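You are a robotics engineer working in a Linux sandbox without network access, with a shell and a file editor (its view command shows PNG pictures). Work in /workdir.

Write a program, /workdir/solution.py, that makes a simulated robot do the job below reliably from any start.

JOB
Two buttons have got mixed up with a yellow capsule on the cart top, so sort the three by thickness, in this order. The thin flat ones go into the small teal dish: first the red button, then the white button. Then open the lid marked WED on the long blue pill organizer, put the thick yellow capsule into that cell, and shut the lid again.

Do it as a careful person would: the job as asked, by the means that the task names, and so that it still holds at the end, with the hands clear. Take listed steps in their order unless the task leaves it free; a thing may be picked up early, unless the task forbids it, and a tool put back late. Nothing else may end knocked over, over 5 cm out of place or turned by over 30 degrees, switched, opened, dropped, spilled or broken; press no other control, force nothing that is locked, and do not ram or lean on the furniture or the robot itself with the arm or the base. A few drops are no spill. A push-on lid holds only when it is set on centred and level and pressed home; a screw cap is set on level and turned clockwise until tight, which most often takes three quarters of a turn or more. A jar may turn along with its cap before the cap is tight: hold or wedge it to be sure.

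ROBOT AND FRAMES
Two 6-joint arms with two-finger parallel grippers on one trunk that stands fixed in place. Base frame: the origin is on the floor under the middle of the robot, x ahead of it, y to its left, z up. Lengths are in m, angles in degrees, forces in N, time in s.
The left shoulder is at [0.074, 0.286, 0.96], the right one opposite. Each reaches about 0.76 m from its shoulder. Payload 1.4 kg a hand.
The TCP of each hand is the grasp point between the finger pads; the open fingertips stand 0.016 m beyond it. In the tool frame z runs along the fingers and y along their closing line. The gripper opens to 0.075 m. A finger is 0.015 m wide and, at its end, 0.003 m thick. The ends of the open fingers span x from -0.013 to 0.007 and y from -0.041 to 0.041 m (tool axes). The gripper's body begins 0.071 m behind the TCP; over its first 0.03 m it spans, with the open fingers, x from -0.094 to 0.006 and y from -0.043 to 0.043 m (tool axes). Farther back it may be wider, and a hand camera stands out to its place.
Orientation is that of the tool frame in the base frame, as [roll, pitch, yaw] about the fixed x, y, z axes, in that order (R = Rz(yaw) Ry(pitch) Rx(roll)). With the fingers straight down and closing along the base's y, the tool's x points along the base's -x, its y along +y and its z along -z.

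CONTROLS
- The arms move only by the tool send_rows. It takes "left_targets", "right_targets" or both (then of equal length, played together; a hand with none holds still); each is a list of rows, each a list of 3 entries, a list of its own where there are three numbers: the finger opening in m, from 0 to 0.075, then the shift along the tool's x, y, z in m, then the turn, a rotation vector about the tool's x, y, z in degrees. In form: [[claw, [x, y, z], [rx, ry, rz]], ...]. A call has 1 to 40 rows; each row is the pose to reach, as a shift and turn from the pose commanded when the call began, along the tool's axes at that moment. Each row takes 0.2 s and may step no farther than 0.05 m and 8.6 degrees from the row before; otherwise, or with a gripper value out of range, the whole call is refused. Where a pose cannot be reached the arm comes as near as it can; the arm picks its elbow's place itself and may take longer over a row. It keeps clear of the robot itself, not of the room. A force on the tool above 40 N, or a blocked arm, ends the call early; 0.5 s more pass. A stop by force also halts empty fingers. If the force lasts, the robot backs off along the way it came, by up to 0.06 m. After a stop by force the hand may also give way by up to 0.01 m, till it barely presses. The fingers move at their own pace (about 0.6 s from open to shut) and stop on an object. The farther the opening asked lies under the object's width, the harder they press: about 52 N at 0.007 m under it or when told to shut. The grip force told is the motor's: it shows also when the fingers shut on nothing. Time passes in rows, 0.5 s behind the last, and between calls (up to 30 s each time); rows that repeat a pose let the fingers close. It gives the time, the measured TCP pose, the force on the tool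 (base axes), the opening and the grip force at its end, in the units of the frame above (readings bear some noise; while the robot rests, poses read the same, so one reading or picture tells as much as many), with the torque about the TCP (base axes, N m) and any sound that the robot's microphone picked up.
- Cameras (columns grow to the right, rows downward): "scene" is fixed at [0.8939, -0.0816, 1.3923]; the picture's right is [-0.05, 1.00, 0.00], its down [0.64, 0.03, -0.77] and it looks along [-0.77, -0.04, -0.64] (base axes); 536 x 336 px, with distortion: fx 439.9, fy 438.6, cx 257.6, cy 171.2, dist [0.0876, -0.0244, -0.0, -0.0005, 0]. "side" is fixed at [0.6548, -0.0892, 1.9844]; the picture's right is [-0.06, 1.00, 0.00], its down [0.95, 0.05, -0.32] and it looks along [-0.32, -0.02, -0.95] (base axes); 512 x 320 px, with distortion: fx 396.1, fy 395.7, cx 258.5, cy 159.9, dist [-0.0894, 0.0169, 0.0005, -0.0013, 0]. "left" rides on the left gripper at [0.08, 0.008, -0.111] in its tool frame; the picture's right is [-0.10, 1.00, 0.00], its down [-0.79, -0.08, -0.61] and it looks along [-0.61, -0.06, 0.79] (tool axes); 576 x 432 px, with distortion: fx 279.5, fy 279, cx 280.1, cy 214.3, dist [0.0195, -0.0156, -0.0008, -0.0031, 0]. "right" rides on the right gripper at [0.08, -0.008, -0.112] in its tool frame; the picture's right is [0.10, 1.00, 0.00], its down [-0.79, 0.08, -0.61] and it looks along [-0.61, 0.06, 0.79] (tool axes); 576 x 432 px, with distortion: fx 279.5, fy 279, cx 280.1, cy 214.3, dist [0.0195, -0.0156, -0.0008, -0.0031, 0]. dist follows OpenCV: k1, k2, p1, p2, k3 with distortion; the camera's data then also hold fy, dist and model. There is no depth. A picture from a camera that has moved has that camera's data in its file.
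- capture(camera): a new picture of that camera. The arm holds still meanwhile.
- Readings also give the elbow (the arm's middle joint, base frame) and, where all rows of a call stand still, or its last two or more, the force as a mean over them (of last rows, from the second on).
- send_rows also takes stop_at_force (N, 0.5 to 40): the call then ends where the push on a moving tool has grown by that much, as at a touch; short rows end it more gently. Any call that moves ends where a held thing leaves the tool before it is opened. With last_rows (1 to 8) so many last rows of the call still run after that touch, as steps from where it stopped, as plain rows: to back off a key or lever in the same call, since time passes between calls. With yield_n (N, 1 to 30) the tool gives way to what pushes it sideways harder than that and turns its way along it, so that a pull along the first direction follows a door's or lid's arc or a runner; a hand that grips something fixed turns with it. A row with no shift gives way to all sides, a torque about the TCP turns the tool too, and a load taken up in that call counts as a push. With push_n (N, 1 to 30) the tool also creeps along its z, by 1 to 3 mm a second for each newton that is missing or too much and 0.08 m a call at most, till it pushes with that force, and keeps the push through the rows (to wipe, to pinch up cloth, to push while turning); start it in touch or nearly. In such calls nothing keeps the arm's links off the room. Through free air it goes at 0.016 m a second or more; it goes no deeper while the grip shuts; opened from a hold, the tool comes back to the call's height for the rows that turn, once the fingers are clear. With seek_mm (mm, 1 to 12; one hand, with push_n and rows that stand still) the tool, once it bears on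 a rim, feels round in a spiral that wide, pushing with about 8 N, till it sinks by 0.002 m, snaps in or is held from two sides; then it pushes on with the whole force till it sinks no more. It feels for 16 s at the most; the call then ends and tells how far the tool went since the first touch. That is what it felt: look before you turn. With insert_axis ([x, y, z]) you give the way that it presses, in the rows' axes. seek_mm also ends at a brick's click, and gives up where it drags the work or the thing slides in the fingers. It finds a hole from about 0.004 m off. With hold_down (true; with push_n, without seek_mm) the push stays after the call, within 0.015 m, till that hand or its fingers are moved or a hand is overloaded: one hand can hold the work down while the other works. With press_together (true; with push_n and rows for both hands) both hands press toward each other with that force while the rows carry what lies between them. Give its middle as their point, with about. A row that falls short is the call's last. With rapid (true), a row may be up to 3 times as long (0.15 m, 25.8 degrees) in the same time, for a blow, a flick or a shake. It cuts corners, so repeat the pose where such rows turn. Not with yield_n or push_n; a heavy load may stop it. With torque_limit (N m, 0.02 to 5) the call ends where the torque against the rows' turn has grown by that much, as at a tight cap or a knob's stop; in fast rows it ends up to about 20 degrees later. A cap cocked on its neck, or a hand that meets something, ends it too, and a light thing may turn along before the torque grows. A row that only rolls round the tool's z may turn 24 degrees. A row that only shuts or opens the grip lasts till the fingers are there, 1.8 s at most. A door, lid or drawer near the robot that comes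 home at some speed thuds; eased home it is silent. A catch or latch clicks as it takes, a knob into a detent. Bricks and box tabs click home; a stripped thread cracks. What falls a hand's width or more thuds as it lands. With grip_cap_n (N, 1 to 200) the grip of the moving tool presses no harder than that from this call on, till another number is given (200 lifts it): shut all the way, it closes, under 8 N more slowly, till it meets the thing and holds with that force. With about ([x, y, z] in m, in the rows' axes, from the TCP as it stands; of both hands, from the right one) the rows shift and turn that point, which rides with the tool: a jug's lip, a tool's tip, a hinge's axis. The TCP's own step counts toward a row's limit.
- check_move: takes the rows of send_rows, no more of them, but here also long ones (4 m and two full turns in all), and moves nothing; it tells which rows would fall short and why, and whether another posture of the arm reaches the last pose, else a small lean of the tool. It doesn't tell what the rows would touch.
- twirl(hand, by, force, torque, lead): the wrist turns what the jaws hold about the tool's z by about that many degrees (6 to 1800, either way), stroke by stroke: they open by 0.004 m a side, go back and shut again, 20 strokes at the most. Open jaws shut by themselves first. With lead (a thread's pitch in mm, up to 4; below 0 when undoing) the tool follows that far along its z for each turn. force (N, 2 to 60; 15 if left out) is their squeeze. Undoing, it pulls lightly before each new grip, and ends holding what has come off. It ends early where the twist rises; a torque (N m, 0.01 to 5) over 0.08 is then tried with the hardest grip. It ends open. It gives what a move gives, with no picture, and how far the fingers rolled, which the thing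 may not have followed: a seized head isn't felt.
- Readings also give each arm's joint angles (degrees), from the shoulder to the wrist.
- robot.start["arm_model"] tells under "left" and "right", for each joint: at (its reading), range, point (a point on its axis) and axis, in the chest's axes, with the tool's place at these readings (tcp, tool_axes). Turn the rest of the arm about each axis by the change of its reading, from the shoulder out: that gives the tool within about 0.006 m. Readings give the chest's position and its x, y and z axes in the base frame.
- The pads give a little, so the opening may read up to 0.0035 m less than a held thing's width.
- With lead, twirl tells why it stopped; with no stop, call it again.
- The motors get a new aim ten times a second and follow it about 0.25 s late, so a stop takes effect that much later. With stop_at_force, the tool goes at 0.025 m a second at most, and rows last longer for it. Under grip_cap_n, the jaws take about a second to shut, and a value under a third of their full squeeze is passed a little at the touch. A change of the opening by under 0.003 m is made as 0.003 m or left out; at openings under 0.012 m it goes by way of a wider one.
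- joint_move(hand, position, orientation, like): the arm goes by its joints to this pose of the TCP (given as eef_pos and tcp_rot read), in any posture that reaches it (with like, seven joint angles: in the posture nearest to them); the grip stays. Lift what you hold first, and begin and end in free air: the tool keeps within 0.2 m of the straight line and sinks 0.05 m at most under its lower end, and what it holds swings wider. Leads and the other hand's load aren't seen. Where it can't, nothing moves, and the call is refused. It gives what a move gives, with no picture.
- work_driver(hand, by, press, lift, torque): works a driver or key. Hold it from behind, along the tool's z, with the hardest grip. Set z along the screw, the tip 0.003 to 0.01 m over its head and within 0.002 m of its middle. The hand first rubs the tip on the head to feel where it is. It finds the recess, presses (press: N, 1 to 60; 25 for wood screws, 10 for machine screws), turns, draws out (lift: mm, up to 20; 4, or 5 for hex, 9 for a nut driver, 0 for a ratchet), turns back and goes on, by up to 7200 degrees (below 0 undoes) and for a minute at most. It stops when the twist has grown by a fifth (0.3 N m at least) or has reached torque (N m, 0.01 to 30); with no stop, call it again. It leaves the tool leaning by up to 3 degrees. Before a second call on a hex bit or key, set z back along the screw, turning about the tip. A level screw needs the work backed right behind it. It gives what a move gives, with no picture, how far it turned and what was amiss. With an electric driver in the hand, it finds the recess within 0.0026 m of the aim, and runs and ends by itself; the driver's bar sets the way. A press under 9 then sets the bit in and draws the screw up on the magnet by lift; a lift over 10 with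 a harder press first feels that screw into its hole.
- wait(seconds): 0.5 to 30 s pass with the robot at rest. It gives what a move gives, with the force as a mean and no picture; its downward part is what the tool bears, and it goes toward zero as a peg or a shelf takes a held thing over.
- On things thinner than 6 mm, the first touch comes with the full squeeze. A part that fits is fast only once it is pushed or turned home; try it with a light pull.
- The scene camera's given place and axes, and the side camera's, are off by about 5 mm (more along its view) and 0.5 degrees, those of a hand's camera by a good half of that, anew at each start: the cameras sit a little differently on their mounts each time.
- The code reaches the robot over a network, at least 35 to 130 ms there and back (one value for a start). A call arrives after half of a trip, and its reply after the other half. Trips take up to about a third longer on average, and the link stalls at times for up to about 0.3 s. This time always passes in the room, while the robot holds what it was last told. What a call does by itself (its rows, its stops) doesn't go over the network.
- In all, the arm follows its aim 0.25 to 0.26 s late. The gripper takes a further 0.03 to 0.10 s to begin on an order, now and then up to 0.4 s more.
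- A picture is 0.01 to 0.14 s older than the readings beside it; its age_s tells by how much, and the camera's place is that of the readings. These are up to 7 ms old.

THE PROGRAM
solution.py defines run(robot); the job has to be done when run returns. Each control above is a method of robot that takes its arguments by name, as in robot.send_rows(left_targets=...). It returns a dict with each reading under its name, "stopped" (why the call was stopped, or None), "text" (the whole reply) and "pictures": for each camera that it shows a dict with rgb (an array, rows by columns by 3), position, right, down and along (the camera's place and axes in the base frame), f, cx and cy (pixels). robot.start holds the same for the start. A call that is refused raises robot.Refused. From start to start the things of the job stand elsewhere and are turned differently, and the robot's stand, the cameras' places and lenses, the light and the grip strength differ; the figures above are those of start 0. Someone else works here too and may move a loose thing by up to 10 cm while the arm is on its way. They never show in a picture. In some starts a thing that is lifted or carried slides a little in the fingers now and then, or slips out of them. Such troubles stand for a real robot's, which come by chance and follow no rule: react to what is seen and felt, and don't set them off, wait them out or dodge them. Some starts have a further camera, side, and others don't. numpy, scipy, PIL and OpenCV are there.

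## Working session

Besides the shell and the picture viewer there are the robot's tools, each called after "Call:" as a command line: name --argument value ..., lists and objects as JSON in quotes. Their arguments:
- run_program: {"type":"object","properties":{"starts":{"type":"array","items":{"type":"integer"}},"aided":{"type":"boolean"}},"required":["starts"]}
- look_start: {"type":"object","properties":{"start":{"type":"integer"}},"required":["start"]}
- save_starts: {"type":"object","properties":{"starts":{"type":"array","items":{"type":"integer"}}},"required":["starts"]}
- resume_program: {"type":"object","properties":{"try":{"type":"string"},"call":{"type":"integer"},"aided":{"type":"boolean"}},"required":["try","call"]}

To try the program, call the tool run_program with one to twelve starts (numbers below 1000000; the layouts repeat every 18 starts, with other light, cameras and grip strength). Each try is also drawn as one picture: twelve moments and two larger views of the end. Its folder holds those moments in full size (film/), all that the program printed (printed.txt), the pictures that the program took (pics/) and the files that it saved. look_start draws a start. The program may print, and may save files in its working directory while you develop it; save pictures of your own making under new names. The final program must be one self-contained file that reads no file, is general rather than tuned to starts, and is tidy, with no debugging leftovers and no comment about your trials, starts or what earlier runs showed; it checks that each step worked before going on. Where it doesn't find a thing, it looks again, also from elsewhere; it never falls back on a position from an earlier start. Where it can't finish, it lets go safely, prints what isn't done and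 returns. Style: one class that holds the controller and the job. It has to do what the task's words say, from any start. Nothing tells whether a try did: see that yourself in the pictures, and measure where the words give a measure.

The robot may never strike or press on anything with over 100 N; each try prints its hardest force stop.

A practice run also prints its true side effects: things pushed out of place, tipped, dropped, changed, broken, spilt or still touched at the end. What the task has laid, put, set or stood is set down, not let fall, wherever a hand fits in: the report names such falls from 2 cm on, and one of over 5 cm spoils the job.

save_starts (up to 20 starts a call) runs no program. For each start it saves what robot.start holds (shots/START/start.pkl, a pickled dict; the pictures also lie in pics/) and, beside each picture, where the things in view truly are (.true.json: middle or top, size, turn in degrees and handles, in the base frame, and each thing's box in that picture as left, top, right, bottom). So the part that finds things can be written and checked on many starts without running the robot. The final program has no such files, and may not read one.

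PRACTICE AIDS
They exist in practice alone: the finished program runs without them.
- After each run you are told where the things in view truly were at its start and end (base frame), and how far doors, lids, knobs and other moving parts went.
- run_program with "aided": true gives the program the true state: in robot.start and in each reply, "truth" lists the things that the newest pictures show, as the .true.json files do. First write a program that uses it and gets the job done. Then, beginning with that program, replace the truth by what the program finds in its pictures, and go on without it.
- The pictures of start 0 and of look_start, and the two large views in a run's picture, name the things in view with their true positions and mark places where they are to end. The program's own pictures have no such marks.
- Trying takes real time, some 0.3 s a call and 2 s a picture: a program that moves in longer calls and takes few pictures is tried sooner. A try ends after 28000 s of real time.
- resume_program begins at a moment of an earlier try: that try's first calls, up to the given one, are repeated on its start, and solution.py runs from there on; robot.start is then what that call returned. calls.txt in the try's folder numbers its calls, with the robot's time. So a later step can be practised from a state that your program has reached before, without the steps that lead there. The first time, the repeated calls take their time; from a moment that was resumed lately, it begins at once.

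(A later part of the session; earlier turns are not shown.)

```bash
cd /workdir && sed -n 471,900p solution.py
```

```text
        return [(points[p], flat[p], around[p]) for p in peaks]

    def find_small(self, view, name):
        """Look for a small thing by its colour's strength, and by its share, which shadows leave alone."""
        strength = cv2.GaussianBlur(view.scores[name], (0, 0), 0.8)
        share = 180 * strength / (cv2.GaussianBlur(view.rgb.max(2), (0, 0), 0.8) + 35)
        fits = [self.fit_small(view, name, smooth, *spot)
                for smooth in (strength, share) for spot in self.spots_that_stand_out(view, name, smooth)]
        return max(filter(None, fits), key=lambda fit: fit.merit, default=None)

    def fit_small(self, view, name, smooth, point, inside, outside):
        """The fit to a spot's outline, if that has the colour, size and shape of a small thing."""
        column, row = np.round(to_pixels(view, point)).astype(int)
        radius = 0.0125 * view.focal / ((point - view.position) @ view.axes[:, 2])
        rows, columns = np.ogrid[:smooth.shape[0], :smooth.shape[1]]
        distance = np.hypot(rows - row, columns - column)
        window, pale = distance < 2.2 * radius + 3, view.rgb.min(2)
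        around = window & (distance > 1.3 * radius)
        if not around.any():
            return None
        glints = 1.2 * (name != WHITE) * np.maximum(pale - np.percentile(pale[around], 92), 0)
        score, smooth = view.scores[name] + glints, smooth + cv2.GaussianBlur(glints, (0, 0), 0.8)
        mask = ndimage.binary_fill_holes((smooth > (inside + outside) / 2) & window)
        labels = cv2.connectedComponents(mask.astype(np.uint8), connectivity=4)[1]
        label = ndimage.map_coordinates(labels, [[row], [column]], order=0)[0]
        if not label:
            return None
        mask = labels == label
        whole = cv2.fillConvexPoly(mask.astype(np.uint8), cv2.convexHull(cv2.findNonZero(mask.astype(np.uint8))), 1)
        if not self.has_colour(name, view.rgb[whole > 0].mean(0)):
            return None
        backdrop = view.masks["wood"] | view.masks[DISH] | (name != WHITE) & (pale > 100)
        rim = trace(mask, score, backdrop, np.clip(radius / 7, 1.5, 2.5))
        if len(rim) < 10:
            return None
        spots = on_level(view, to_rays(view, np.argwhere(mask)[:, ::-1]), point[2])[:, :2]
        lengthwise = np.linalg.eigh(np.cov(spots.T))[1][:, 1]
        guess = np.r_[spots.mean(0), np.degrees(np.arctan2(lengthwise[1], lengthwise[0]))]
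        fit = self.fit_alone(view, name, evidence(view, rim, mask), guess, 0.03)
        good = fit.error < 0.6 + radius / 40
        share = min(1.0, 1.1 * good.sum() / self.perimeter(view, name, fit.place))
        fit.merit = np.sqrt(inside - outside) * share * good.mean()
        likely = share > 0.42 and good.mean() > 0.6 and abs(fit.size - 1) < 0.15
        return fit if likely and fit.merit > (1.6 if name == CAPSULE else 2.8) else None

    @staticmethod
    def has_colour(name, rgb):
        red, green, blue = rgb
        if name == WHITE:
            return rgb.min() > 0.62 * rgb.max() and rgb.min() > 40
        if name == CAPSULE:
            return 0.52 * red < green < 1.05 * red and blue < 0.62 * green
        return green < 0.55 * red

    def adjust(self, view, found, doubt):
        """Fit the camera's error and the found things' places together to their outlines.
        A thing far from where it was last seen counts as moved. Grazing views tell less."""
        grazing = view.position[2] < self.top + 0.1
        floors = [self.floor_under(name, fit.place) for name, fit in found.items()]
        scale = np.array([1000, 1000, 1])
        before = self.error[view.camera]

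        def residuals(values, width):
            position, axes = self.camera_pose(view, values[:6])
            parts = [(values[:6] - before) / np.repeat(doubt, 3)]
            for (name, fit), floor, place in zip(found.items(), floors, values[6:].reshape(-1, 3)):
                error = misfit(view, fit.seen, self.solids(name, place / scale, floor), position, axes)
                trust = {ORGANIZER: 5 if grazing else 15, CAPSULE: 1.5}.get(name, 4)
                parts.append(soften(np.concatenate(error), width) * trust / np.sqrt(len(error[0])))
                shift = place - self.things.get(name, fit.place) * scale
                parts.append(soften(shift[:2] / 3, 2 * width) * (name in self.things))
                if name == ORGANIZER:
                    parts.append([soften(shift[2], 1.5), 0.0 if view.anchored else 10 * shift[1]])
                else:
                    parts.append([(place[2] - fit.place[2]) / 100])
            return np.concatenate(parts)

        values = np.r_[view.error, np.concatenate([fit.place * scale for fit in found.values()])]
        for width in (4.0, 0.8):
            values = least_squares(residuals, values, args=(width,), xtol=1e-5, ftol=1e-4, max_nfev=20).x
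        view.error = values[:6]
        view.position, view.axes = self.camera_pose(view, view.error)
        for fit, place in zip(found.values(), values[6:].reshape(-1, 3)):
            fit.place = place / scale

    def measure(self, view, names):
        """Update the camera's error and the places of the big things and these small ones."""
        doubt = (3.0, 1.0) if view.camera in self.aligned else (10.0, 4.0)
        if view.camera not in HANDS:
            doubt = (4.0, 0.4)
        found = {ORGANIZER: self.find_organizer(view), DISH: self.find_dish(view)}
        found = {name: fit for name, fit in found.items() if fit and self.moved(name, fit.place) < 0.2}
        if found:
            self.adjust(view, found, doubt)
        if ORGANIZER in found:
            self.things.setdefault(ORGANIZER, found[ORGANIZER].place)
            self.aligned.add(view.camera)
        if ORGANIZER in self.things:
            found.update({name: fit for name in names if (fit := self.find_small(view, name))})
        if found:
            self.adjust(view, found, doubt)
        self.error[view.camera], view.found = view.error, found
        self.things.update({name: fit.place for name, fit in found.items()})
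        if ORGANIZER in found:
            self.measure_room(view)
        return view

    def measure_lid(self, view):
        """Take the lid's angle from the organizer's outline. A lid that is just ajar looks shut."""
        def cost(angle):
            self.lid_angle = angle
            solids = self.solids(ORGANIZER, self.things[ORGANIZER], self.top)
            error = np.concatenate(misfit(view, view.found[ORGANIZER].seen, solids, view.position, view.axes))
            return (soften(error, 2.0) ** 2).sum() + 30 * (angle > 0)

        self.lid_angle = min([0, *range(30, 113, 2)], key=cost)

    def read_labels(self, view):
        """Find the WED cell by matching the row of labels with the days of the week.
        Tells whether they could be read."""
        cells, across = CELL_PITCH * np.arange(3, -4, -1), np.arange(0.018, -0.018, -0.0005)
        lids = [sample(view, view.rgb[..., 0], self.on_organizer(grid(across, y + across, LID_TOP))) for y in cells]
        match = np.array([[cv2.matchTemplate(lid, lettering(day), cv2.TM_CCOEFF_NORMED).max() for lid in lids]
                          for day in DAYS])
        weeks = sorted((np.trace(np.roll(match, -first, 0)), first) for first in range(7))
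        if weeks[-1][0] < weeks[-2][0] + 0.5:
            return False
        self.cell_y = cells[DAYS.index("WED") - weeks[-1][1]]
        return True

    def cell_is_filled(self, view):
        """Whether a patch of the capsule's colour shows in the open cell."""
        points = grid(np.arange(-0.024, 0.024, 0.001), self.cell_y + np.arange(-0.015, 0.0151, 0.001), 0.012)
        red, green, blue = np.moveaxis(sample(view, view.rgb, self.on_organizer(points)), -1, 0)
        return ORGANIZER in view.found and ((red + green) / 2 > 1.3 * blue + 4).sum() > 60

    def measure_room(self, view):
        """Note how far to the left the cart top is seen to be bare. Mirrored wood mostly looks
        darker, and a view may end too soon, so neither the least nor the most is believed."""
        x, y, _ = self.things[ORGANIZER]
        ys = y + np.arange(0, 0.43, 0.003)
        wood = sample(view, view.masks["wood"] * view.rgb[..., 0], grid(x + np.arange(0, 0.14, 0.005), ys, self.top))
        bare = (wood > 0.72 * np.percentile(wood[:, ys < y + BODY[1]], 85)).mean(0) > 0.2
        self.bare_ends.append(ys[np.argmin(np.r_[(bare | (ys < y + BODY[1] + 0.01))[:-1], False])])
        self.free_to = np.percentile(self.bare_ends, 75)

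    def measure_top(self, view):
        """Take the cart top's height from how long the organizer looks."""
        fit = self.find_organizer(view)
        if fit:
            size = self.fit_alone(view, ORGANIZER, fit.seen, fit.place, 1.0).size
            self.top = view.position[2] - (view.position[2] - self.top) / size

    def calibrate_camera(self, view):
        """Find the hand camera's true place on the hand from the open fingertips' outlines."""
        arm = self.arms[view.camera]
        tips = finger_solids(arm.gap, FINGER[:2])
        red, _, blue = np.moveaxis(view.rgb, -1, 0)
        lit = 2 * red - blue
        tool = SimpleNamespace(matrix=view.matrix, dist=view.dist, position=arm.camera_place, axes=arm.camera_axes)
        outlines = []
        for tip in tips:
            end, root = to_pixels(tool, [tip[:4].mean(0), tip[4:].mean(0)])
            window = np.zeros(lit.shape, np.uint8)
            cv2.circle(window, tuple(int(v) for v in end), 55, 1, -1)
            smooth = cv2.GaussianBlur(lit, (0, 0), 0.8)
            level = np.percentile(smooth[window > 0], [4, 60])
            mask = (smooth < level @ [0.6, 0.4]) & ~view.masks[ORGANIZER] & ~view.masks[DISH] & (window > 0)
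            opened = cv2.morphologyEx(mask.astype(np.uint8), cv2.MORPH_OPEN, np.ones((2, 2)))
            labels = cv2.connectedComponents(opened)[1]
            under = labels[int(root[1]), int(root[0]) - 12:int(root[0]) + 13]
            if not under.any():
                return
            mask = mask & ndimage.binary_dilation(labels == np.bincount(under[under > 0]).argmax())
            rim = trace(mask, -lit, view.masks["wood"] & (smooth > level.mean()))
            rim = rim[np.linalg.norm(rim - end, axis=1) < 45]
            if len(rim) < 40:
                return
            outlines.append(rim[rim[:, 1] < rim[:, 1].min() + 28])
        rays = [to_rays(view, rim) for rim in outlines]

        def errors(shift):
            return [outline_error(r, [tip], arm.camera_given + shift / 1000, arm.camera_axes) * view.focal
                    for r, tip in zip(rays, tips)]

        shift = np.zeros(3)
        for width in (8.0, 0.8):
            shift = least_squares(lambda s: np.r_[soften(np.concatenate(errors(s)), width), s / 5], shift).x
        if all((np.abs(e) < 1).sum() > 42 for e in errors(shift)) and np.abs(shift).max() < 12:
            arm.camera_place, arm.calibrated = arm.camera_given + shift / 1000, True

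    # ---- Moving ----

    def forward(self, hand, angles):
        """The tool's pose as it would be read at these joint angles, and its Jacobian."""
        arm = self.arms[hand]
        spin, shift, points, axes = np.eye(3), np.zeros(3), [], []
        for point, axis, change in zip(arm.points, arm.axes, angles - arm.angles):
            points.append(spin @ point + shift)
            axes.append(spin @ axis)
            step = from_vector(axis * change)
            shift, spin = shift + spin @ (point - step @ point), spin @ step
        position = spin @ arm.tcp + shift
        return position, spin @ arm.tool, np.c_[np.cross(axes, position - np.array(points)), axes].T

    def inverse(self, hand, pose, angles):
        """Joint angles within the limits that come nearest to a pose, its position first."""
        low, high = (self.arms[hand].limits + [1.5, -1.5]).T
        weight = np.repeat([1.0, 0.1], 3)
        for _ in range(40):
            position, tool, jacobian = self.forward(hand, angles)
            miss = weight * np.r_[pose[0] - position, cv2.Rodrigues(pose[1] @ tool.T)[0].ravel()]
            jacobian = weight[:, None] * jacobian
            for _ in range(2):
                step = np.degrees(np.linalg.solve(jacobian.T @ jacobian + 1e-5 * np.eye(6), jacobian.T @ miss))
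                jacobian = jacobian * ~((angles <= low) & (step < 0) | (angles >= high) & (step > 0))
            angles = np.clip(angles + step / max(1.0, np.abs(step).max() / 15), low, high)
            if np.abs(step).max() < 0.005:
                break
        return angles

    def joint_angles(self, hand):
        angles = np.array(self.reading[hand + "_joint angles"])[self.arms[hand].joints]
        return self.inverse(hand, self.read_pose(hand), angles)

    def pose(self, hand):
        """Where the tool truly is, as far as the pictures have told."""
        position, tool = self.read_pose(hand)
        return position + self.error[hand][:3] / 1000, from_vector(self.error[hand][3:]) @ tool

    def as_read(self, hand, pose):
        return pose[0] - self.error[hand][:3] / 1000, from_vector(-self.error[hand][3:]) @ pose[1]

    def note(self, reply):
        self.reading.update(reply)
        self.clicked |= "click" in str(reply.get("heard"))
        return reply

    def send(self, hand, aims, **options):
        """Command a hand through these poses. Tells whether it went all the way."""
        arm = self.arms[hand]
        for first in range(0, len(aims), 40):
            batch, (position, tool) = aims[first:first + 40], arm.aim
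            rows = [[arm.gap, (tool.T @ (p - position)).tolist(), to_vector(tool.T @ r).tolist()] for p, r in batch]
            reply = self.note(self.robot.send_rows(**{hand + "_targets": rows}, **options))
            self.stopped = reply["stopped"] or ""
            if self.stopped or "out of reach" in reply["text"]:
                self.note(self.robot.wait(seconds=0.5))
                self.relax(hand)
                if self.stopped:
                    self.arms[OTHER[hand]].aim = self.read_pose(OTHER[hand])
                return False
            arm.aim = batch[-1]
        return True

    def relax(self, hand):
        """Command a hand to be where it is. It then presses no more, and its command is known."""
        self.arms[hand].aim = self.read_pose(hand)
        with suppress(self.robot.Refused):
            self.note(self.robot.joint_move(
                hand=hand, position=self.reading[hand + "_eef_pos"], orientation=self.reading[hand + "_tcp_rot"],
                like=self.reading[hand + "_joint angles"]))

    def glide(self, hand, poses, speed=0.1, touching=False):
        """Move along straight lines through true poses. Each joint is led by as much as it
        trails in its direction, which is learnt anew from every move through free air.
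        A move that is stopped by a thing stirring in the fingers is taken up again."""
        arm = self.arms[hand]
        here, way = self.read_pose(hand), [self.joint_angles(hand)]
        for goal in (self.as_read(hand, pose) for pose in poses):
            for pose in between(here, goal, 0.2 * speed, 6.0):
                angles = self.inverse(hand, pose, way[-1])
                way += list(np.linspace(way[-1], angles, int(np.abs(angles - way[-1])[:4].max() / 4) + 2)[1:])
            here = goal
        aims = [arm.aim]
        for before, angles in zip(way, way[1:]):
            arm.rising = np.where(np.abs(angles - before) > 0.1, angles > before, arm.rising)
            led = np.clip(angles + np.choose(arm.rising, arm.lead), *(arm.limits + [0.5, -0.5]).T)
            aims += between(aims[-1], self.forward(hand, led)[:2], 0.045, 8.0)
        last = aims.pop()
        aims += [between(aims[-1], last, 1.0, 360.0, 4)[2]] + [last] * 4
        for _ in range(4):
            if self.send(hand, aims[1:]):
                break
            if touching or "held thing" not in self.stopped:
                return False
            nearest = np.argmin([np.linalg.norm(aim[0] - arm.aim[0]) for aim in aims[:-1]])
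            aims = [arm.aim] + between(arm.aim, aims[nearest], 0.02, 6.0) + aims[nearest + 1:]
        else:
            return False
        if not touching:
            lead = np.clip(led - self.joint_angles(hand), -2.5, 2.5)
            arm.lead[arm.rising, np.arange(6)] = lead
            arm.lead[1 - arm.rising, np.arange(6)] = np.where(
                arm.rising, np.minimum(arm.lead[0], lead), np.maximum(arm.lead[1], lead))
        return True

    def settle(self, hand, pose, within=0.0008, speed=0.05):
        """Bring the tool onto a true pose in free air."""
        for _ in range(4):
            if not self.glide(hand, [pose], speed):
                return False
            if np.linalg.norm(self.pose(hand)[0] - pose[0]) < within:
                return True
        return np.linalg.norm(self.pose(hand)[0] - pose[0]) < within + 0.003

    def grip(self, hand, gap, force=200.0, rows=3):
        arm = self.arms[hand]
        arm.gap = gap
        return self.send(hand, [arm.aim] * rows, grip_cap_n=force)

    def look(self, camera, names=SMALL):
        view = self.make_view(camera, self.robot.capture(camera=camera)["pictures"][camera])
        if camera in HANDS and not self.arms[camera].calibrated:
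            self.calibrate_camera(view)
            view.position, view.axes = self.camera_pose(view, view.error)
        return self.measure(view, names)

    def tip(self, hand, tip=TIP):
        position, tool = self.pose(hand)
        return position + tool @ tip

    def on_organizer(self, point):
        """Points of the organizer's frame in the room."""
        x, y, yaw = self.things[ORGANIZER]
        return point @ turn("z", yaw).T + [x, y, self.top]

    def in_organizer(self, point):
        return (point - self.on_organizer(np.zeros(3))) @ turn("z", self.things[ORGANIZER][2])

    def bear(self, hand, force, briefly=False):
        """Press on what the tool touches, by leading each soft joint as this force needs.
        A long lead is taken back within the call, or the arm would count as blocked."""
        arm = self.arms[hand]
        angles = self.joint_angles(hand)
        torque = self.forward(hand, angles)[2][:3].T @ force
        lead = np.choose(torque > 0, arm.lead) * np.tanh(np.abs(torque) / 0.2) + torque / JOINT_STIFFNESS
        if not briefly:
            lead /= max(np.abs(lead).max() / MOST_LEAD, 1.0)
        pose = self.forward(hand, np.clip(angles + lead, *(arm.limits + [0.5, -0.5]).T))[:2]
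        aims = between(arm.aim, pose, 0.004, 2.0) + [pose]
        return self.send(hand, aims + briefly * ([pose] + between(pose, arm.aim, 0.01, 4.0)))

    # ---- Planning ----

    def reach(self, hand, pose):
        """Joint angles for a true pose, and the degrees that they have to spare (below 0: out of reach)."""
        arm, (position, tool) = self.arms[hand], self.as_read(hand, pose)
        angles = self.inverse(hand, (position, tool), np.r_[arm.angles[:-1], 0.0])
        reached = self.forward(hand, angles)
        miss = 1000 * np.linalg.norm(reached[0] - position) + np.linalg.norm(to_vector(reached[1] @ tool.T))
        return angles, min(np.abs(angles[:, None] - arm.limits).min(), angles[ELBOW] - LEAST_BEND) - miss

    def clearance(self, pose, gap, ignored):
        """How far a hand keeps from the things, and its body from the cart top."""
        points = hand_points(gap) @ pose[1].T + pose[0]
        room = [points[hand_points(gap)[:, 2] < -0.03, 2] - self.top]
        for name, place in self.things.items():
            if name in ignored:
                continue
            local = (points - [*place[:2], self.floor_under(name, place)]) @ from_vector(place[2] * UP)
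            if name == ORGANIZER:
                on_lid = (local - [HINGE_X, self.cell_y, HINGE_Z]) @ turn("y", self.lid_angle)
                room.append(box_distance(local, [HINGE_X - LID_LENGTH, -BODY[1], -1], [*BODY[:2], LID_TOP]))
                room.append(box_distance(on_lid, [-LID_LENGTH, -LID_WIDTH / 2, 0], [0, LID_WIDTH / 2, 0]))
            elif name == DISH:
                upright = np.c_[np.hypot(local[:, 0], local[:, 1]), local[:, 2]]
                room.append(box_distance(upright, [DISH_FOOT + 0.006, -1], [DISH_RADIUS, DISH_HEIGHT]))
            else:
                room.append(box_distance(local, np.r_[SOLIDS[name].min(0)[:2], -1], SOLIDS[name].max(0)))
        return min(distances.min() for distances in room)

    def crowding(self, pose, gap):
        """How far a hand comes into the zone around whatever stands on the left of the cart top."""
        if ORGANIZER not in self.things:
            return 0.0
        points = hand_points(gap) @ pose[1].T + pose[0]
        outside = np.c_[self.things[ORGANIZER][0] - 0.1 - points[:, 0], self.free_to - points[:, 1]]
        return max(0.055 - box_distance(outside, -np.inf, 0.0).min(), 0.0)

    def choose(self, hand, options, ignored=(), spare=8.0):
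        """The option whose pose the hand reaches with the most room and at the least cost."""
        for option in options:
            option.room = self.clearance(option.pose, option.gap, ignored)
            option.merit = 1000 * min(option.room, 0.012) - 250 * self.crowding(option.pose, option.gap) - option.cost
        best = None
        for option in sorted(options, key=lambda o: -o.merit):
            if option.room < -0.002 or best and option.merit <= best.merit:
                continue
            left_over = self.reach(hand, option.pose)[1]
            option.merit -= max(spare - left_over, 0)
            if left_over > 2 and (not best or option.merit > best.merit):
                best = option
        return best

    def travel(self, hand, goal, height=0.05, ignored=()):
        """Go up, across and down to a true pose, by the lowest way that keeps clear."""
        start, first, last = self.pose(hand), self.joint_angles(hand), self.reach(hand, goal)[0]
        tilt, gap = from_vector(self.error[hand][3:]), self.arms[hand].gap
        shares = np.linspace(0, 1, 13)
        spins = [tilt @ self.forward(hand, first + share * (last - first))[1] for share in shares]
        tips = [pose[0] + pose[1] @ TIP for pose in (start, goal)]
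        best, best_merit = None, -np.inf
        for rise, pull in product((0, 0.02, 0.05, 0.08), (0, 0.04, 0.08)):
            way = tips[0] + np.outer(shares, tips[1] - tips[0]) - np.outer(np.sin(np.pi * shares), [pull, 0, 0])
            way[:, 2] = np.maximum(way[:, 2], self.top + height + rise)
            poses = [tip_pose(*pair) for pair in zip(way, spins)]
            rooms = [min(self.clearance(p, gap, ignored), 0.012) - 0.25 * self.crowding(p, gap) for p in poses]
            merit = sum(rooms) - 0.1 * rise - 0.15 * pull
            if merit > best_merit:
                best, best_merit = poses, merit
        return self.glide(hand, best + [goal], 0.12)

    def plan_grasp(self, hand, name):
        """A pose with the fingertips on the cart top on either side of a small thing,
        if possible unlike those that have just failed."""
        x, y, yaw = self.things[name]
        point = np.array([x, y, self.floor_under(name, self.things[name])])
        headings = [(heading, 0) for heading in range(-150, 151, 15)]
        if name == CAPSULE:
            headings = [((yaw + skew + flip + 180) % 360 - 180, skew)
                        for skew in (0, -12, 12, -24, 24, -36, 36) for flip in (0, 180)]
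        gaps = (0.034, 0.024) if name == CAPSULE else (0.046, 0.036)
        options = [SimpleNamespace(
            name=name, hand=hand, gap=gap, heading=heading, lean=lean, pose=tip_pose(point, hand_axes(heading, lean)),
            cost=0.15 * abs(lean - 12) + 0.02 * abs(heading) + 0.006 * skew ** 2 + 2 * (gap < gaps[0]))
            for (heading, skew), lean, gap in product(headings, (-6, 3, 12, 20, 28, 36), gaps)]
        for option, failed in product(options, self.tried):
            option.cost += 4 * (abs(option.heading - failed.heading) + abs(option.lean - failed.lean) < 14)
        return self.choose(hand, options, ignored=[name])
```

```bash
cd /workdir && sed -n 901,1361p solution.py
```

```text
    def overlap(self, name, point, apart):
        """By how much a place for a small thing lacks this distance from the other small things."""
        return sum(max(apart - np.hypot(*(place - point)[:2]), 0)
                   for other, place in self.things.items() if other in SMALL and other != name)

    def plan_dish(self, grasp):
        """A pose with the fingertips on the dish's floor, beside what lies there already."""
        middle = np.r_[self.things[DISH][:2], self.top + DISH_FLOOR]
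        options = []
        for heading, lean, ahead in product(range(-60, 91, 15), (3, 12, 20, 28, 36), (-0.015, 0.015)):
            point = middle + turn("z", heading) @ [ahead, 0, 0]
            options.append(SimpleNamespace(
                gap=0.034, heading=heading, pose=tip_pose(point, hand_axes(heading, lean)),
                cost=0.15 * abs(lean - grasp.lean) + 0.02 * abs(heading - grasp.heading)
                + 1000 * self.overlap(grasp.name, point, 0.029)))
        return self.choose(grasp.hand, options, spare=22)

    def plan_aside(self, grasp):
        """A free place before the organizer that both hands reach, and where the lid's catch stays in reach."""
        heading, options = self.things[ORGANIZER][2], []
        for y, lean in product((-0.12, -0.09, -0.065, 0.045, 0.07), (12, 20, 28, 36)):
            point = self.on_organizer([-0.068, self.cell_y + y, 0])
            options.append(SimpleNamespace(
                gap=grasp.gap, heading=heading, point=point, pose=tip_pose(point, hand_axes(heading, lean)),
                cost=0.15 * abs(lean - grasp.lean) + 100 * max(abs(point[1]) - 0.1, 0) + 10 * abs(y)
                + 1000 * self.overlap(grasp.name, point, 0.05)))
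        return self.choose(grasp.hand, options, ignored=[grasp.name])

    def plan_at_cell(self, hand, point, gap, poses, ignored=(ORGANIZER,), spare=8.0, tip=TIP):
        """Tool axes for work at a point reckoned from the cell, out of (heading, lean, roll, cost)."""
        options = [SimpleNamespace(gap=gap, axes=hand_axes(*pose[:3]), cost=pose[3]) for pose in poses]
        for option in options:
            option.pose = self.at_cell(point, option, tip)
        return self.choose(hand, options, ignored, spare)

    def plan_cell(self, grasp):
        """The hand leans far enough to keep its sloping fingers off the open lid."""
        return self.plan_at_cell(grasp.hand, [0, 0, 0.013], 0.01,
                                 [(0, lean, 0, 0.3 * lean) for lean in range(22, 39, 2)], (ORGANIZER, CAPSULE), 15)

    # ---- Looking about ----

    def park(self, hand):
        if not self.arms[hand].parked:
            side = SIDE[hand]
            self.travel(hand, tip_pose(np.array([0.26, side * 0.28, self.top + 0.15]), hand_axes(-side * 15, 14)), 0.12)
            self.arms[hand].parked = True

    def use(self, hand):
        """Let one hand work, with the other out of its way and its own camera calibrated."""
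        self.park(OTHER[hand])
        self.hand, self.arms[hand].parked = hand, False
        for ahead in (0.01, 0.03, -0.09):
            if not self.arms[hand].calibrated and ORGANIZER in self.things:
                if hand not in self.aligned:
                    self.look_down(self.on_organizer([-0.05, 0, 0]))
                self.grip(hand, OPEN)
                self.look_down(self.on_organizer([ahead, -0.06 * (hand == "right"), 0]), 0.07, 25)

    def look_down(self, spot, height=0.12, lean=10):
        """Look at the cart top from over a spot, as nearly as the working hand may go there."""
        hand = self.hand
        y = min(spot[1], 0.11 if hand == "right" else max(self.free_to - 0.12, 0.0))
        point = np.array([max(spot[0] - 0.02, 0.33), max(y, -0.11) if hand == "left" else y, self.top + height])
        view = self.choose(hand, [
            SimpleNamespace(gap=self.arms[hand].gap, pose=tip_pose(point, hand_axes(heading, lean + more)),
                            cost=0.3 * more + 0.1 * abs(heading))
            for heading, more in product((0, -20 * SIDE[hand]), range(0, 41, 5))], spare=5)
        if view:
            self.travel(hand, view.pose, 0.07)
        return self.look(hand)

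    def search(self, name):
        """Look for a thing where it last was, then all over the cart top."""
        middle = self.things.get(ORGANIZER, [0.47, 0.0])[:2]
        spots = [self.things[name]] if name in self.things else []
        spots += [np.add(middle, step) for step in
                  ((-0.06, -0.1), (-0.06, 0.07), (0.05, -0.12), (-0.09, -0.22), (0.06, 0.04), (-0.12, -0.02))]
        if not any(name in self.look_down(spot).found for spot in spots):
            raise RuntimeError(f"the {name} is nowhere to be seen")

    def survey(self):
        pictures = self.robot.start["pictures"]
        for _ in range(2):
            self.measure_top(self.make_view("scene", pictures["scene"]))
        self.measure(self.make_view("scene", pictures["scene"]), ())
        self.use("right")
        for name in (ORGANIZER, DISH):
            if name not in self.things:
                self.search(name)

    # ---- Picking and placing ----

    def holds(self, name):
        """Whether the fingers are closed on a thing. The grip on the capsule may be too light to be felt."""
        gap, force = self.reading[self.hand + "_finger_gap"], self.reading[self.hand + "_grasp_force"]
        return 0.005 < gap < 0.0115 if name == CAPSULE else 0.015 < gap < 0.029 and force > 1.3

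    def squeeze(self, name):
        """Close the fingers on a small thing. Shutting them would crush the capsule, even with a
        capped grip, so they are sent only a little under its width, anew till they hold it lightly."""
        hand = self.hand
        if name != CAPSULE:
            self.grip(hand, 0.0, 25.0)
            return
        for attempt in range(8):
            self.grip(hand, 2 * CAPSULE_RADII[1] + 0.005)
            self.grip(hand, single_step(self.reading[hand + "_finger_gap"], 0.00875 - 0.0001 * max(attempt - 3, 0)))
            if self.holds(name) and self.reading[hand + "_grasp_force"] > (2.0 if attempt < 3 else 0.7):
                return

    def touch_down(self, pose):
        """Lower the fingertips till they bear lightly on what lies under this pose."""
        depth, height = 0.003, np.inf
        for _ in range(3):
            if not self.glide(self.hand, [shifted(pose, -depth * UP)], 0.03, touching=True):
                return
            before, height = height, self.pose(self.hand)[0][2] - pose[0][2] - 0.005 * abs(pose[1][2, 0])
            if height < 0.001:
                return
            if before - height < 0.0005:
                break
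            depth += height
        self.relax(self.hand)

    def pick_up(self, name, plan_goal):
        """One attempt to take a small thing, if possible with a hand that also reaches its goal.
        Gives the grasp if the thing is held."""
        self.search(name)
        grasps = [grasp for hand in HANDS if (grasp := self.plan_grasp(hand, name))]
        if not grasps:
            raise RuntimeError(f"the {name} can't be reached")
        planned = self.things[name].copy()
        grasp = max(grasps, key=lambda g: g.merit + 3 * (g.hand == self.hand) + 15 * bool(plan_goal(g))
                    - 150 * max(-SIDE[g.hand] * planned[1] - 0.12, 0))
        hand = grasp.hand
        self.tried.append(grasp)
        self.use(hand)

        def over(height):
            place = self.things[name]
            return tip_pose(np.r_[place[:2], self.floor_under(name, place) + height], grasp.pose[1])

        self.grip(hand, grasp.gap)
        self.travel(hand, over(0.045))
        for height in (0.02, 0.01):
            found = self.look(hand, SMALL if height > 0.01 else [name]).found
            turned = abs((self.things[name][2] - planned[2] + 90) % 180 - 90) * (name == CAPSULE)
            if name not in found or self.moved(name, planned) > 0.012 or turned > 20:
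                return None
            self.settle(hand, over(height), 0.003 if height > 0.01 else 0.001)
        self.touch_down(over(0.0))
        self.squeeze(name)
        if self.holds(name):
            self.glide(hand, [tip_pose(self.tip(hand) * [1, 1, 0] + (self.top + CARRY) * UP, grasp.pose[1])], 0.05)
        if self.holds(name) and not self.left_behind(name):
            del self.things[name]
            self.tried.clear()
            return grasp
        self.release(grasp.gap)
        return None

    def left_behind(self, name):
        place = self.things[name]
        return name in self.look(self.hand, [name]).found and self.moved(name, place) < 0.015

    def release(self, gap):
        self.grip(self.hand, gap)
        self.glide(self.hand, [shifted(self.pose(self.hand), 0.04 * UP)], 0.05)

    def carry(self, name, *poses):
        """Take the held thing low over the cart top through these poses. Tells whether it is still held."""
        for pose in poses:
            if self.holds(name):
                self.travel(self.hand, pose, CARRY)
        return self.holds(name)

    def set_down(self, name, goal):
        self.settle(self.hand, shifted(goal.pose, 0.012 * UP), 0.002)
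        self.touch_down(goal.pose)
        self.things[name] = np.r_[self.tip(self.hand)[:2], goal.heading]
        self.release(goal.gap)

    def set_aside(self, name, grasp):
        for _ in range(3):
            goal = self.plan_aside(grasp)
            if not goal:
                raise RuntimeError(f"there is no room for the {name}")
            if not self.carry(name, shifted(goal.pose, CARRY * UP)):
                return
            self.look(self.hand, [other for other in SMALL if other != name])
            if not self.overlap(name, goal.point, 0.035):
                break
        self.set_down(name, goal)

    def move(self, name, plan_goal, put, arrived):
        """Take a small thing to its goal till it is seen there. A hand that doesn't reach
        the goal leaves the thing for the other hand."""
        for _ in range(10):
            grasp = self.pick_up(name, plan_goal)
            if grasp:
                (put if plan_goal(grasp) else self.set_aside)(name, grasp)
                if arrived(name):
                    return
        raise RuntimeError(f"the {name} couldn't be moved")

    # ---- The buttons ----

    def put_in_dish(self, name, grasp):
        """Set the held button down in the dish, going round the organizer's end."""
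        x, y, _ = self.in_organizer(self.tip(self.hand))
        if y > -BODY[1]:
            self.carry(name, tip_pose(self.on_organizer([x, -BODY[1] - 0.025, CARRY]), grasp.pose[1]))
        for _ in range(5):
            goal, planned = self.plan_dish(grasp), self.things[DISH].copy()
            if not goal:
                return self.set_aside(name, grasp)
            if not self.carry(name, shifted(goal.pose, (CARRY - DISH_FLOOR) * UP)):
                return
            seen = (DISH in self.look(self.hand, [other for other in (RED, WHITE) if other != name]).found
                    or DISH in self.look("scene", ()).found)
            shift = (self.things[DISH] - planned) * [1, 1, 0]
            if seen and np.linalg.norm(shift) < 0.012:
                goal.pose = shifted(goal.pose, shift)
                return self.set_down(name, goal)
        self.set_aside(name, grasp)

    def seen_in_dish(self, name):
        self.search(name)
        return self.in_dish(self.things[name])

    def sort_button(self, name):
        self.move(name, self.plan_dish, self.put_in_dish, self.seen_in_dish)

    # ---- The lid ----

    def at_cell(self, point, plan, tip=TIP):
        """The planned way to hold the tool, with its tip at a point reckoned from the cell."""
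        return tip_pose(self.on_organizer(np.add(point, [0, self.cell_y, 0])),
                        turn("z", self.things[ORGANIZER][2]) @ plan.axes, tip)

    def look_at_lid(self):
        """Look at the organizer from above, for the WED lid's place and angle."""
        for ahead in (0.0, -0.04, 0.03):
            view = self.look_down(self.on_organizer([ahead, self.cell_y, 0]))
            if ORGANIZER in view.found and view.anchored and self.read_labels(view):
                return self.measure_lid(view)
            self.look("scene", ())
        raise RuntimeError("the WED lid is nowhere to be seen")

    def hold_organizer(self):
        """Bear on a shut lid with the right hand, for the organizer is light and loose."""
        point = [-0.012, -0.078, LID_TOP]
        plan = self.plan_at_cell("right", point, 0.0, [
            (heading, lean, 0, 0.1 * abs(heading - 75) + 0.3 * abs(lean - 34))
            for heading, lean in product(range(55, 96, 5), (26, 30, 34, 38))], spare=12)
        if not plan:
            raise RuntimeError("the organizer can't be held")
        self.arms["right"].parked = False
        self.grip("right", 0.0, 20.0)
        planned = self.things[ORGANIZER]
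        self.travel("right", self.at_cell(point + 0.035 * UP, plan), 0.07)
        if not self.organizer_stays(planned):
            return False
        self.settle("right", self.at_cell(point + 0.012 * UP, plan), 0.002)
        self.glide("right", [self.at_cell(point + 0.003 * UP, plan)], 0.02, touching=True)
        return (self.bear("right", -8 * UP) and self.bear("right", -16 * UP)
                and self.send("right", [self.arms["right"].aim] * 3, push_n=12.0, hold_down=True)
                and self.organizer_stays(planned))

    def organizer_stays(self, place):
        found = self.look("left", ()).found
        return ORGANIZER in found and np.all(np.abs(self.things[ORGANIZER] - place) < [0.01, 0.01, 5])

    def undo_catch(self, plan, offset):
        """With the jaws slanting, one finger gets under the lid's lip and the other onto the next
        lid, which is thus kept shut. Squeezing step by step lifts the lip till the catch gives."""
        y = offset - 0.02
        self.grip("left", plan.gap)
        self.settle("left", self.at_cell([-0.058, y, 0.037], plan), 0.003)
        self.settle("left", self.at_cell([-0.049, y, 0.027], plan), 0.001)
        self.glide("left", [self.at_cell([-0.0265, y, 0.027], plan)], 0.02, touching=True)
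        self.grip("left", 0.02)
        self.glide("left", [self.at_cell([-0.0275, y, 0.016], plan)], 0.02, touching=True)
        self.bear("left", -11 * UP)
        height, force = self.pose("left")[0][2], 0.0
        for gap in (0.0165, 0.013, 0.0095, 0.006, 0.0025):
            calm = self.grip("left", gap, 55.0, rows=4) and self.pose("left")[0][2] < height + 0.008
            before, force = force, self.reading["left_grasp_force"]
            if not calm or force < before - 2.5:
                break
        self.next_lid_lifted |= offset != 0 or self.pose("left")[0][2] > height + 0.009
        self.grip("left", 0.02)
        self.relax("left")
        self.grip("left", plan.gap)
        self.glide("left", [self.at_cell([-0.05, y, 0.033], plan), self.at_cell([-0.065, y, 0.045], plan)], 0.04)

    def swing_lid(self, plan):
        """Raise the lid on the lower finger. A finger that stays behind tells that the catch still holds."""
        self.grip("left", 0.04)
        self.look("left", ())
        finger = TIP + [0, self.arms["left"].gap / 2, 0]
        before, under = (self.at_cell([x, -0.005, 0.016], plan, finger) for x in (-0.049, -0.031))
        arc = [self.at_cell(lid_point(0.0545, angle) - [0, 0.004, 0], plan, finger) for angle in range(10, 107, 16)]
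        self.settle("left", before, 0.002)
        self.glide("left", [under], 0.03, touching=True)
        self.glide("left", arc[:2], 0.03, touching=True)
        if arc[1][0][2] - self.pose("left")[0][2] > 0.01:
            self.glide("left", [under, before], 0.03, touching=True)
            self.glide("left", [self.at_cell([-0.065, -0.02, 0.045], plan)], 0.04)
            return False
        self.glide("left", arc[2:], 0.04, touching=True)
        self.glide("left", [self.at_cell([-0.065, 0, 0.09], plan, finger)], 0.05)
        self.lid_angle = 104.0
        return True

    def plan_catch(self):
        plan = self.plan_at_cell("left", [-0.0245, -0.024, 0.025], 0.026, [
            (heading, lean, -69, abs(heading + 3) + abs(lean - 65))
            for heading, lean in product((-13, -8, -3, 2, 7), (59, 62, 65))], (ORGANIZER, CAPSULE))
        if not plan:
            raise RuntimeError("the lid can't be reached")
        return plan

    def lid_is_free(self, name):
        """Whether a thing is seen to lie out of the way of the hand that undoes the catch."""
        self.search(name)
        plan = self.plan_catch()
        others = [other for other in self.things if other != name]
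        return min(self.clearance(self.at_cell([x, -0.024, 0.025], plan), plan.gap, others)
                   for x in (-0.046, -0.0245)) > 0.008

    def open_lid(self):
        self.use("left")
        self.look_at_lid()
        if not self.lid_is_free(CAPSULE):
            self.move(CAPSULE, self.plan_aside, self.set_aside, self.lid_is_free)
            self.use("left")
        pinched = False
        for offset in (0.0, -0.003, 0.003, -0.005, 0.005):
            plan = self.plan_catch()
            self.grip("left", plan.gap)
            self.travel("left", self.at_cell([-0.095, -0.078, 0.11], plan), 0.06)
            self.look("left")
            self.glide("left", [self.at_cell([-0.075, -0.055, 0.065], plan)])
            if self.hold_organizer() and not (pinched and self.swing_lid(plan)):
                self.undo_catch(plan, offset)
                self.swing_lid(plan)
                pinched = True
            self.relax("right")
            self.glide("right", [shifted(self.pose("right"), 0.05 * UP)], 0.05)
            self.use("left")
            self.look_at_lid()
            if self.lid_angle > 90:
                return
            if self.lid_angle > 0:
                self.lower_lid()
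                self.look_at_lid()
        raise RuntimeError("the lid doesn't open")

    def plan_push(self, point):
        plan = self.plan_at_cell(self.hand, point, 0.0,
                                 [(0, lean, 0, 0.3 * abs(lean - 18)) for lean in range(10, 51, 2)], spare=15, tip=HEEL)
        if not plan:
            raise RuntimeError("the lid can't be reached")
        return plan

    def lower_lid(self):
        """Push the lid down from behind with shut fingers."""
        hand, behind = self.hand, np.array([0.07, 0.0, 0.066])
        plan = self.plan_push(behind + 0.045 * UP)
        self.grip(hand, 0.0, 20.0)
        self.travel(hand, self.at_cell(behind + 0.045 * UP, plan, HEEL), 0.11)
        self.settle(hand, self.at_cell(behind + 0.03 * UP, plan, HEEL), 0.004)
        way = [behind] + [lid_point(0.043, angle) + 0.003 * UP for angle in (90, 70, 50, 30, 14)]
        self.glide(hand, [self.at_cell(point, plan, HEEL) for point in way], 0.04, touching=True)
        self.lid_angle = 0.0

    def press_lid(self, y, most):
        """Press a lid home, over the organizer's base so as not to tip it, till its catch clicks.
        Gives the force that this took."""
        hand, way = self.hand, turn("z", self.things[ORGANIZER][2]) @ [0.12, 0, -1]
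        plan = self.plan_push([-0.018, y, 0.048])
        self.grip(hand, 0.0, 20.0)
        self.settle(hand, self.at_cell([-0.018, y, 0.048], plan, HEEL), 0.0015)
        self.glide(hand, [self.at_cell([-0.018, y, 0.028], plan, HEEL)], 0.02, touching=True)
        for force in (5, 9, 13, 17, 21, 26, 31, 36):
            self.bear(hand, force * way, briefly=force > 20)
            if self.clicked or force > most:
                break
        self.bear(hand, 3 * way)
        self.glide(hand, [shifted(self.pose(hand), 0.05 * UP)], 0.04)
        return force

    def shut_lid(self):
        """Shut the WED lid, and press on the next one too if the jaws may have lifted it."""
        self.clicked = False
        for _ in range(6):
            self.look_at_lid()
            if self.lid_angle > 0:
                self.lower_lid()
                continue
            force = self.press_lid(0.0, np.inf)
            if self.clicked:
                if self.next_lid_lifted:
                    self.clicked = False
                    self.press_lid(-CELL_PITCH, force)
                return
        raise RuntimeError("the lid doesn't click shut")

    # ---- The capsule ----

    def put_in_cell(self, name, grasp):
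        """Bring the held capsule over the cell from the front and let it go inside."""
        hand, plan = self.hand, self.plan_cell(grasp)
        if not self.carry(name, self.at_cell([-0.065, 0, CARRY], plan)):
            return
        for point, within in (([-0.002, 0, CARRY], 0.002), ([-0.002, 0, 0.033], 0.0008)):
            self.look(hand, ())
            self.settle(hand, self.at_cell(point, plan), within)
        self.glide(hand, [self.at_cell([-0.002, 0, 0.013], plan)], 0.02, touching=True)
        self.release(max(self.reading[hand + "_finger_gap"] + 0.005, 0.014))

    def seen_in_cell(self, _name):
        return any(self.cell_is_filled(self.look_down(self.on_organizer([ahead, self.cell_y, 0])))
                   for ahead in (0.0, 0.04, -0.03))

    def fill_cell(self):
        self.move(CAPSULE, self.plan_cell, self.put_in_cell, self.seen_in_cell)

    # ---- The job ----

    def let_go(self):
        """Set down what the working hand still holds, and take both hands away."""
        hand = self.hand
        if hand and (self.holds(RED) or self.holds(CAPSULE)):
            self.touch_down(tip_pose(np.r_[self.tip(hand)[:2], self.top], self.pose(hand)[1]))
            self.release(self.reading[hand + "_finger_gap"] + 0.01)
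        for hand in HANDS:
            self.park(hand)

    def work(self):
        steps = [("find the things", self.survey),
                 ("put the red button into the dish", lambda: self.sort_button(RED)),
                 ("put the white button into the dish", lambda: self.sort_button(WHITE)),
                 ("open the WED lid", self.open_lid),
                 ("put the capsule into the WED cell", self.fill_cell),
                 ("shut the WED lid", self.shut_lid)]
        try:
            while steps:
                steps[0][1]()
                del steps[0]
        except (RuntimeError, self.robot.Refused) as trouble:
            print(f"Stopped, as {trouble}. Not done: {', '.join(words for words, _ in steps)}.")
        with suppress(self.robot.Refused):
            self.let_go()


def run(robot):
    PillSorter(robot).work()
```

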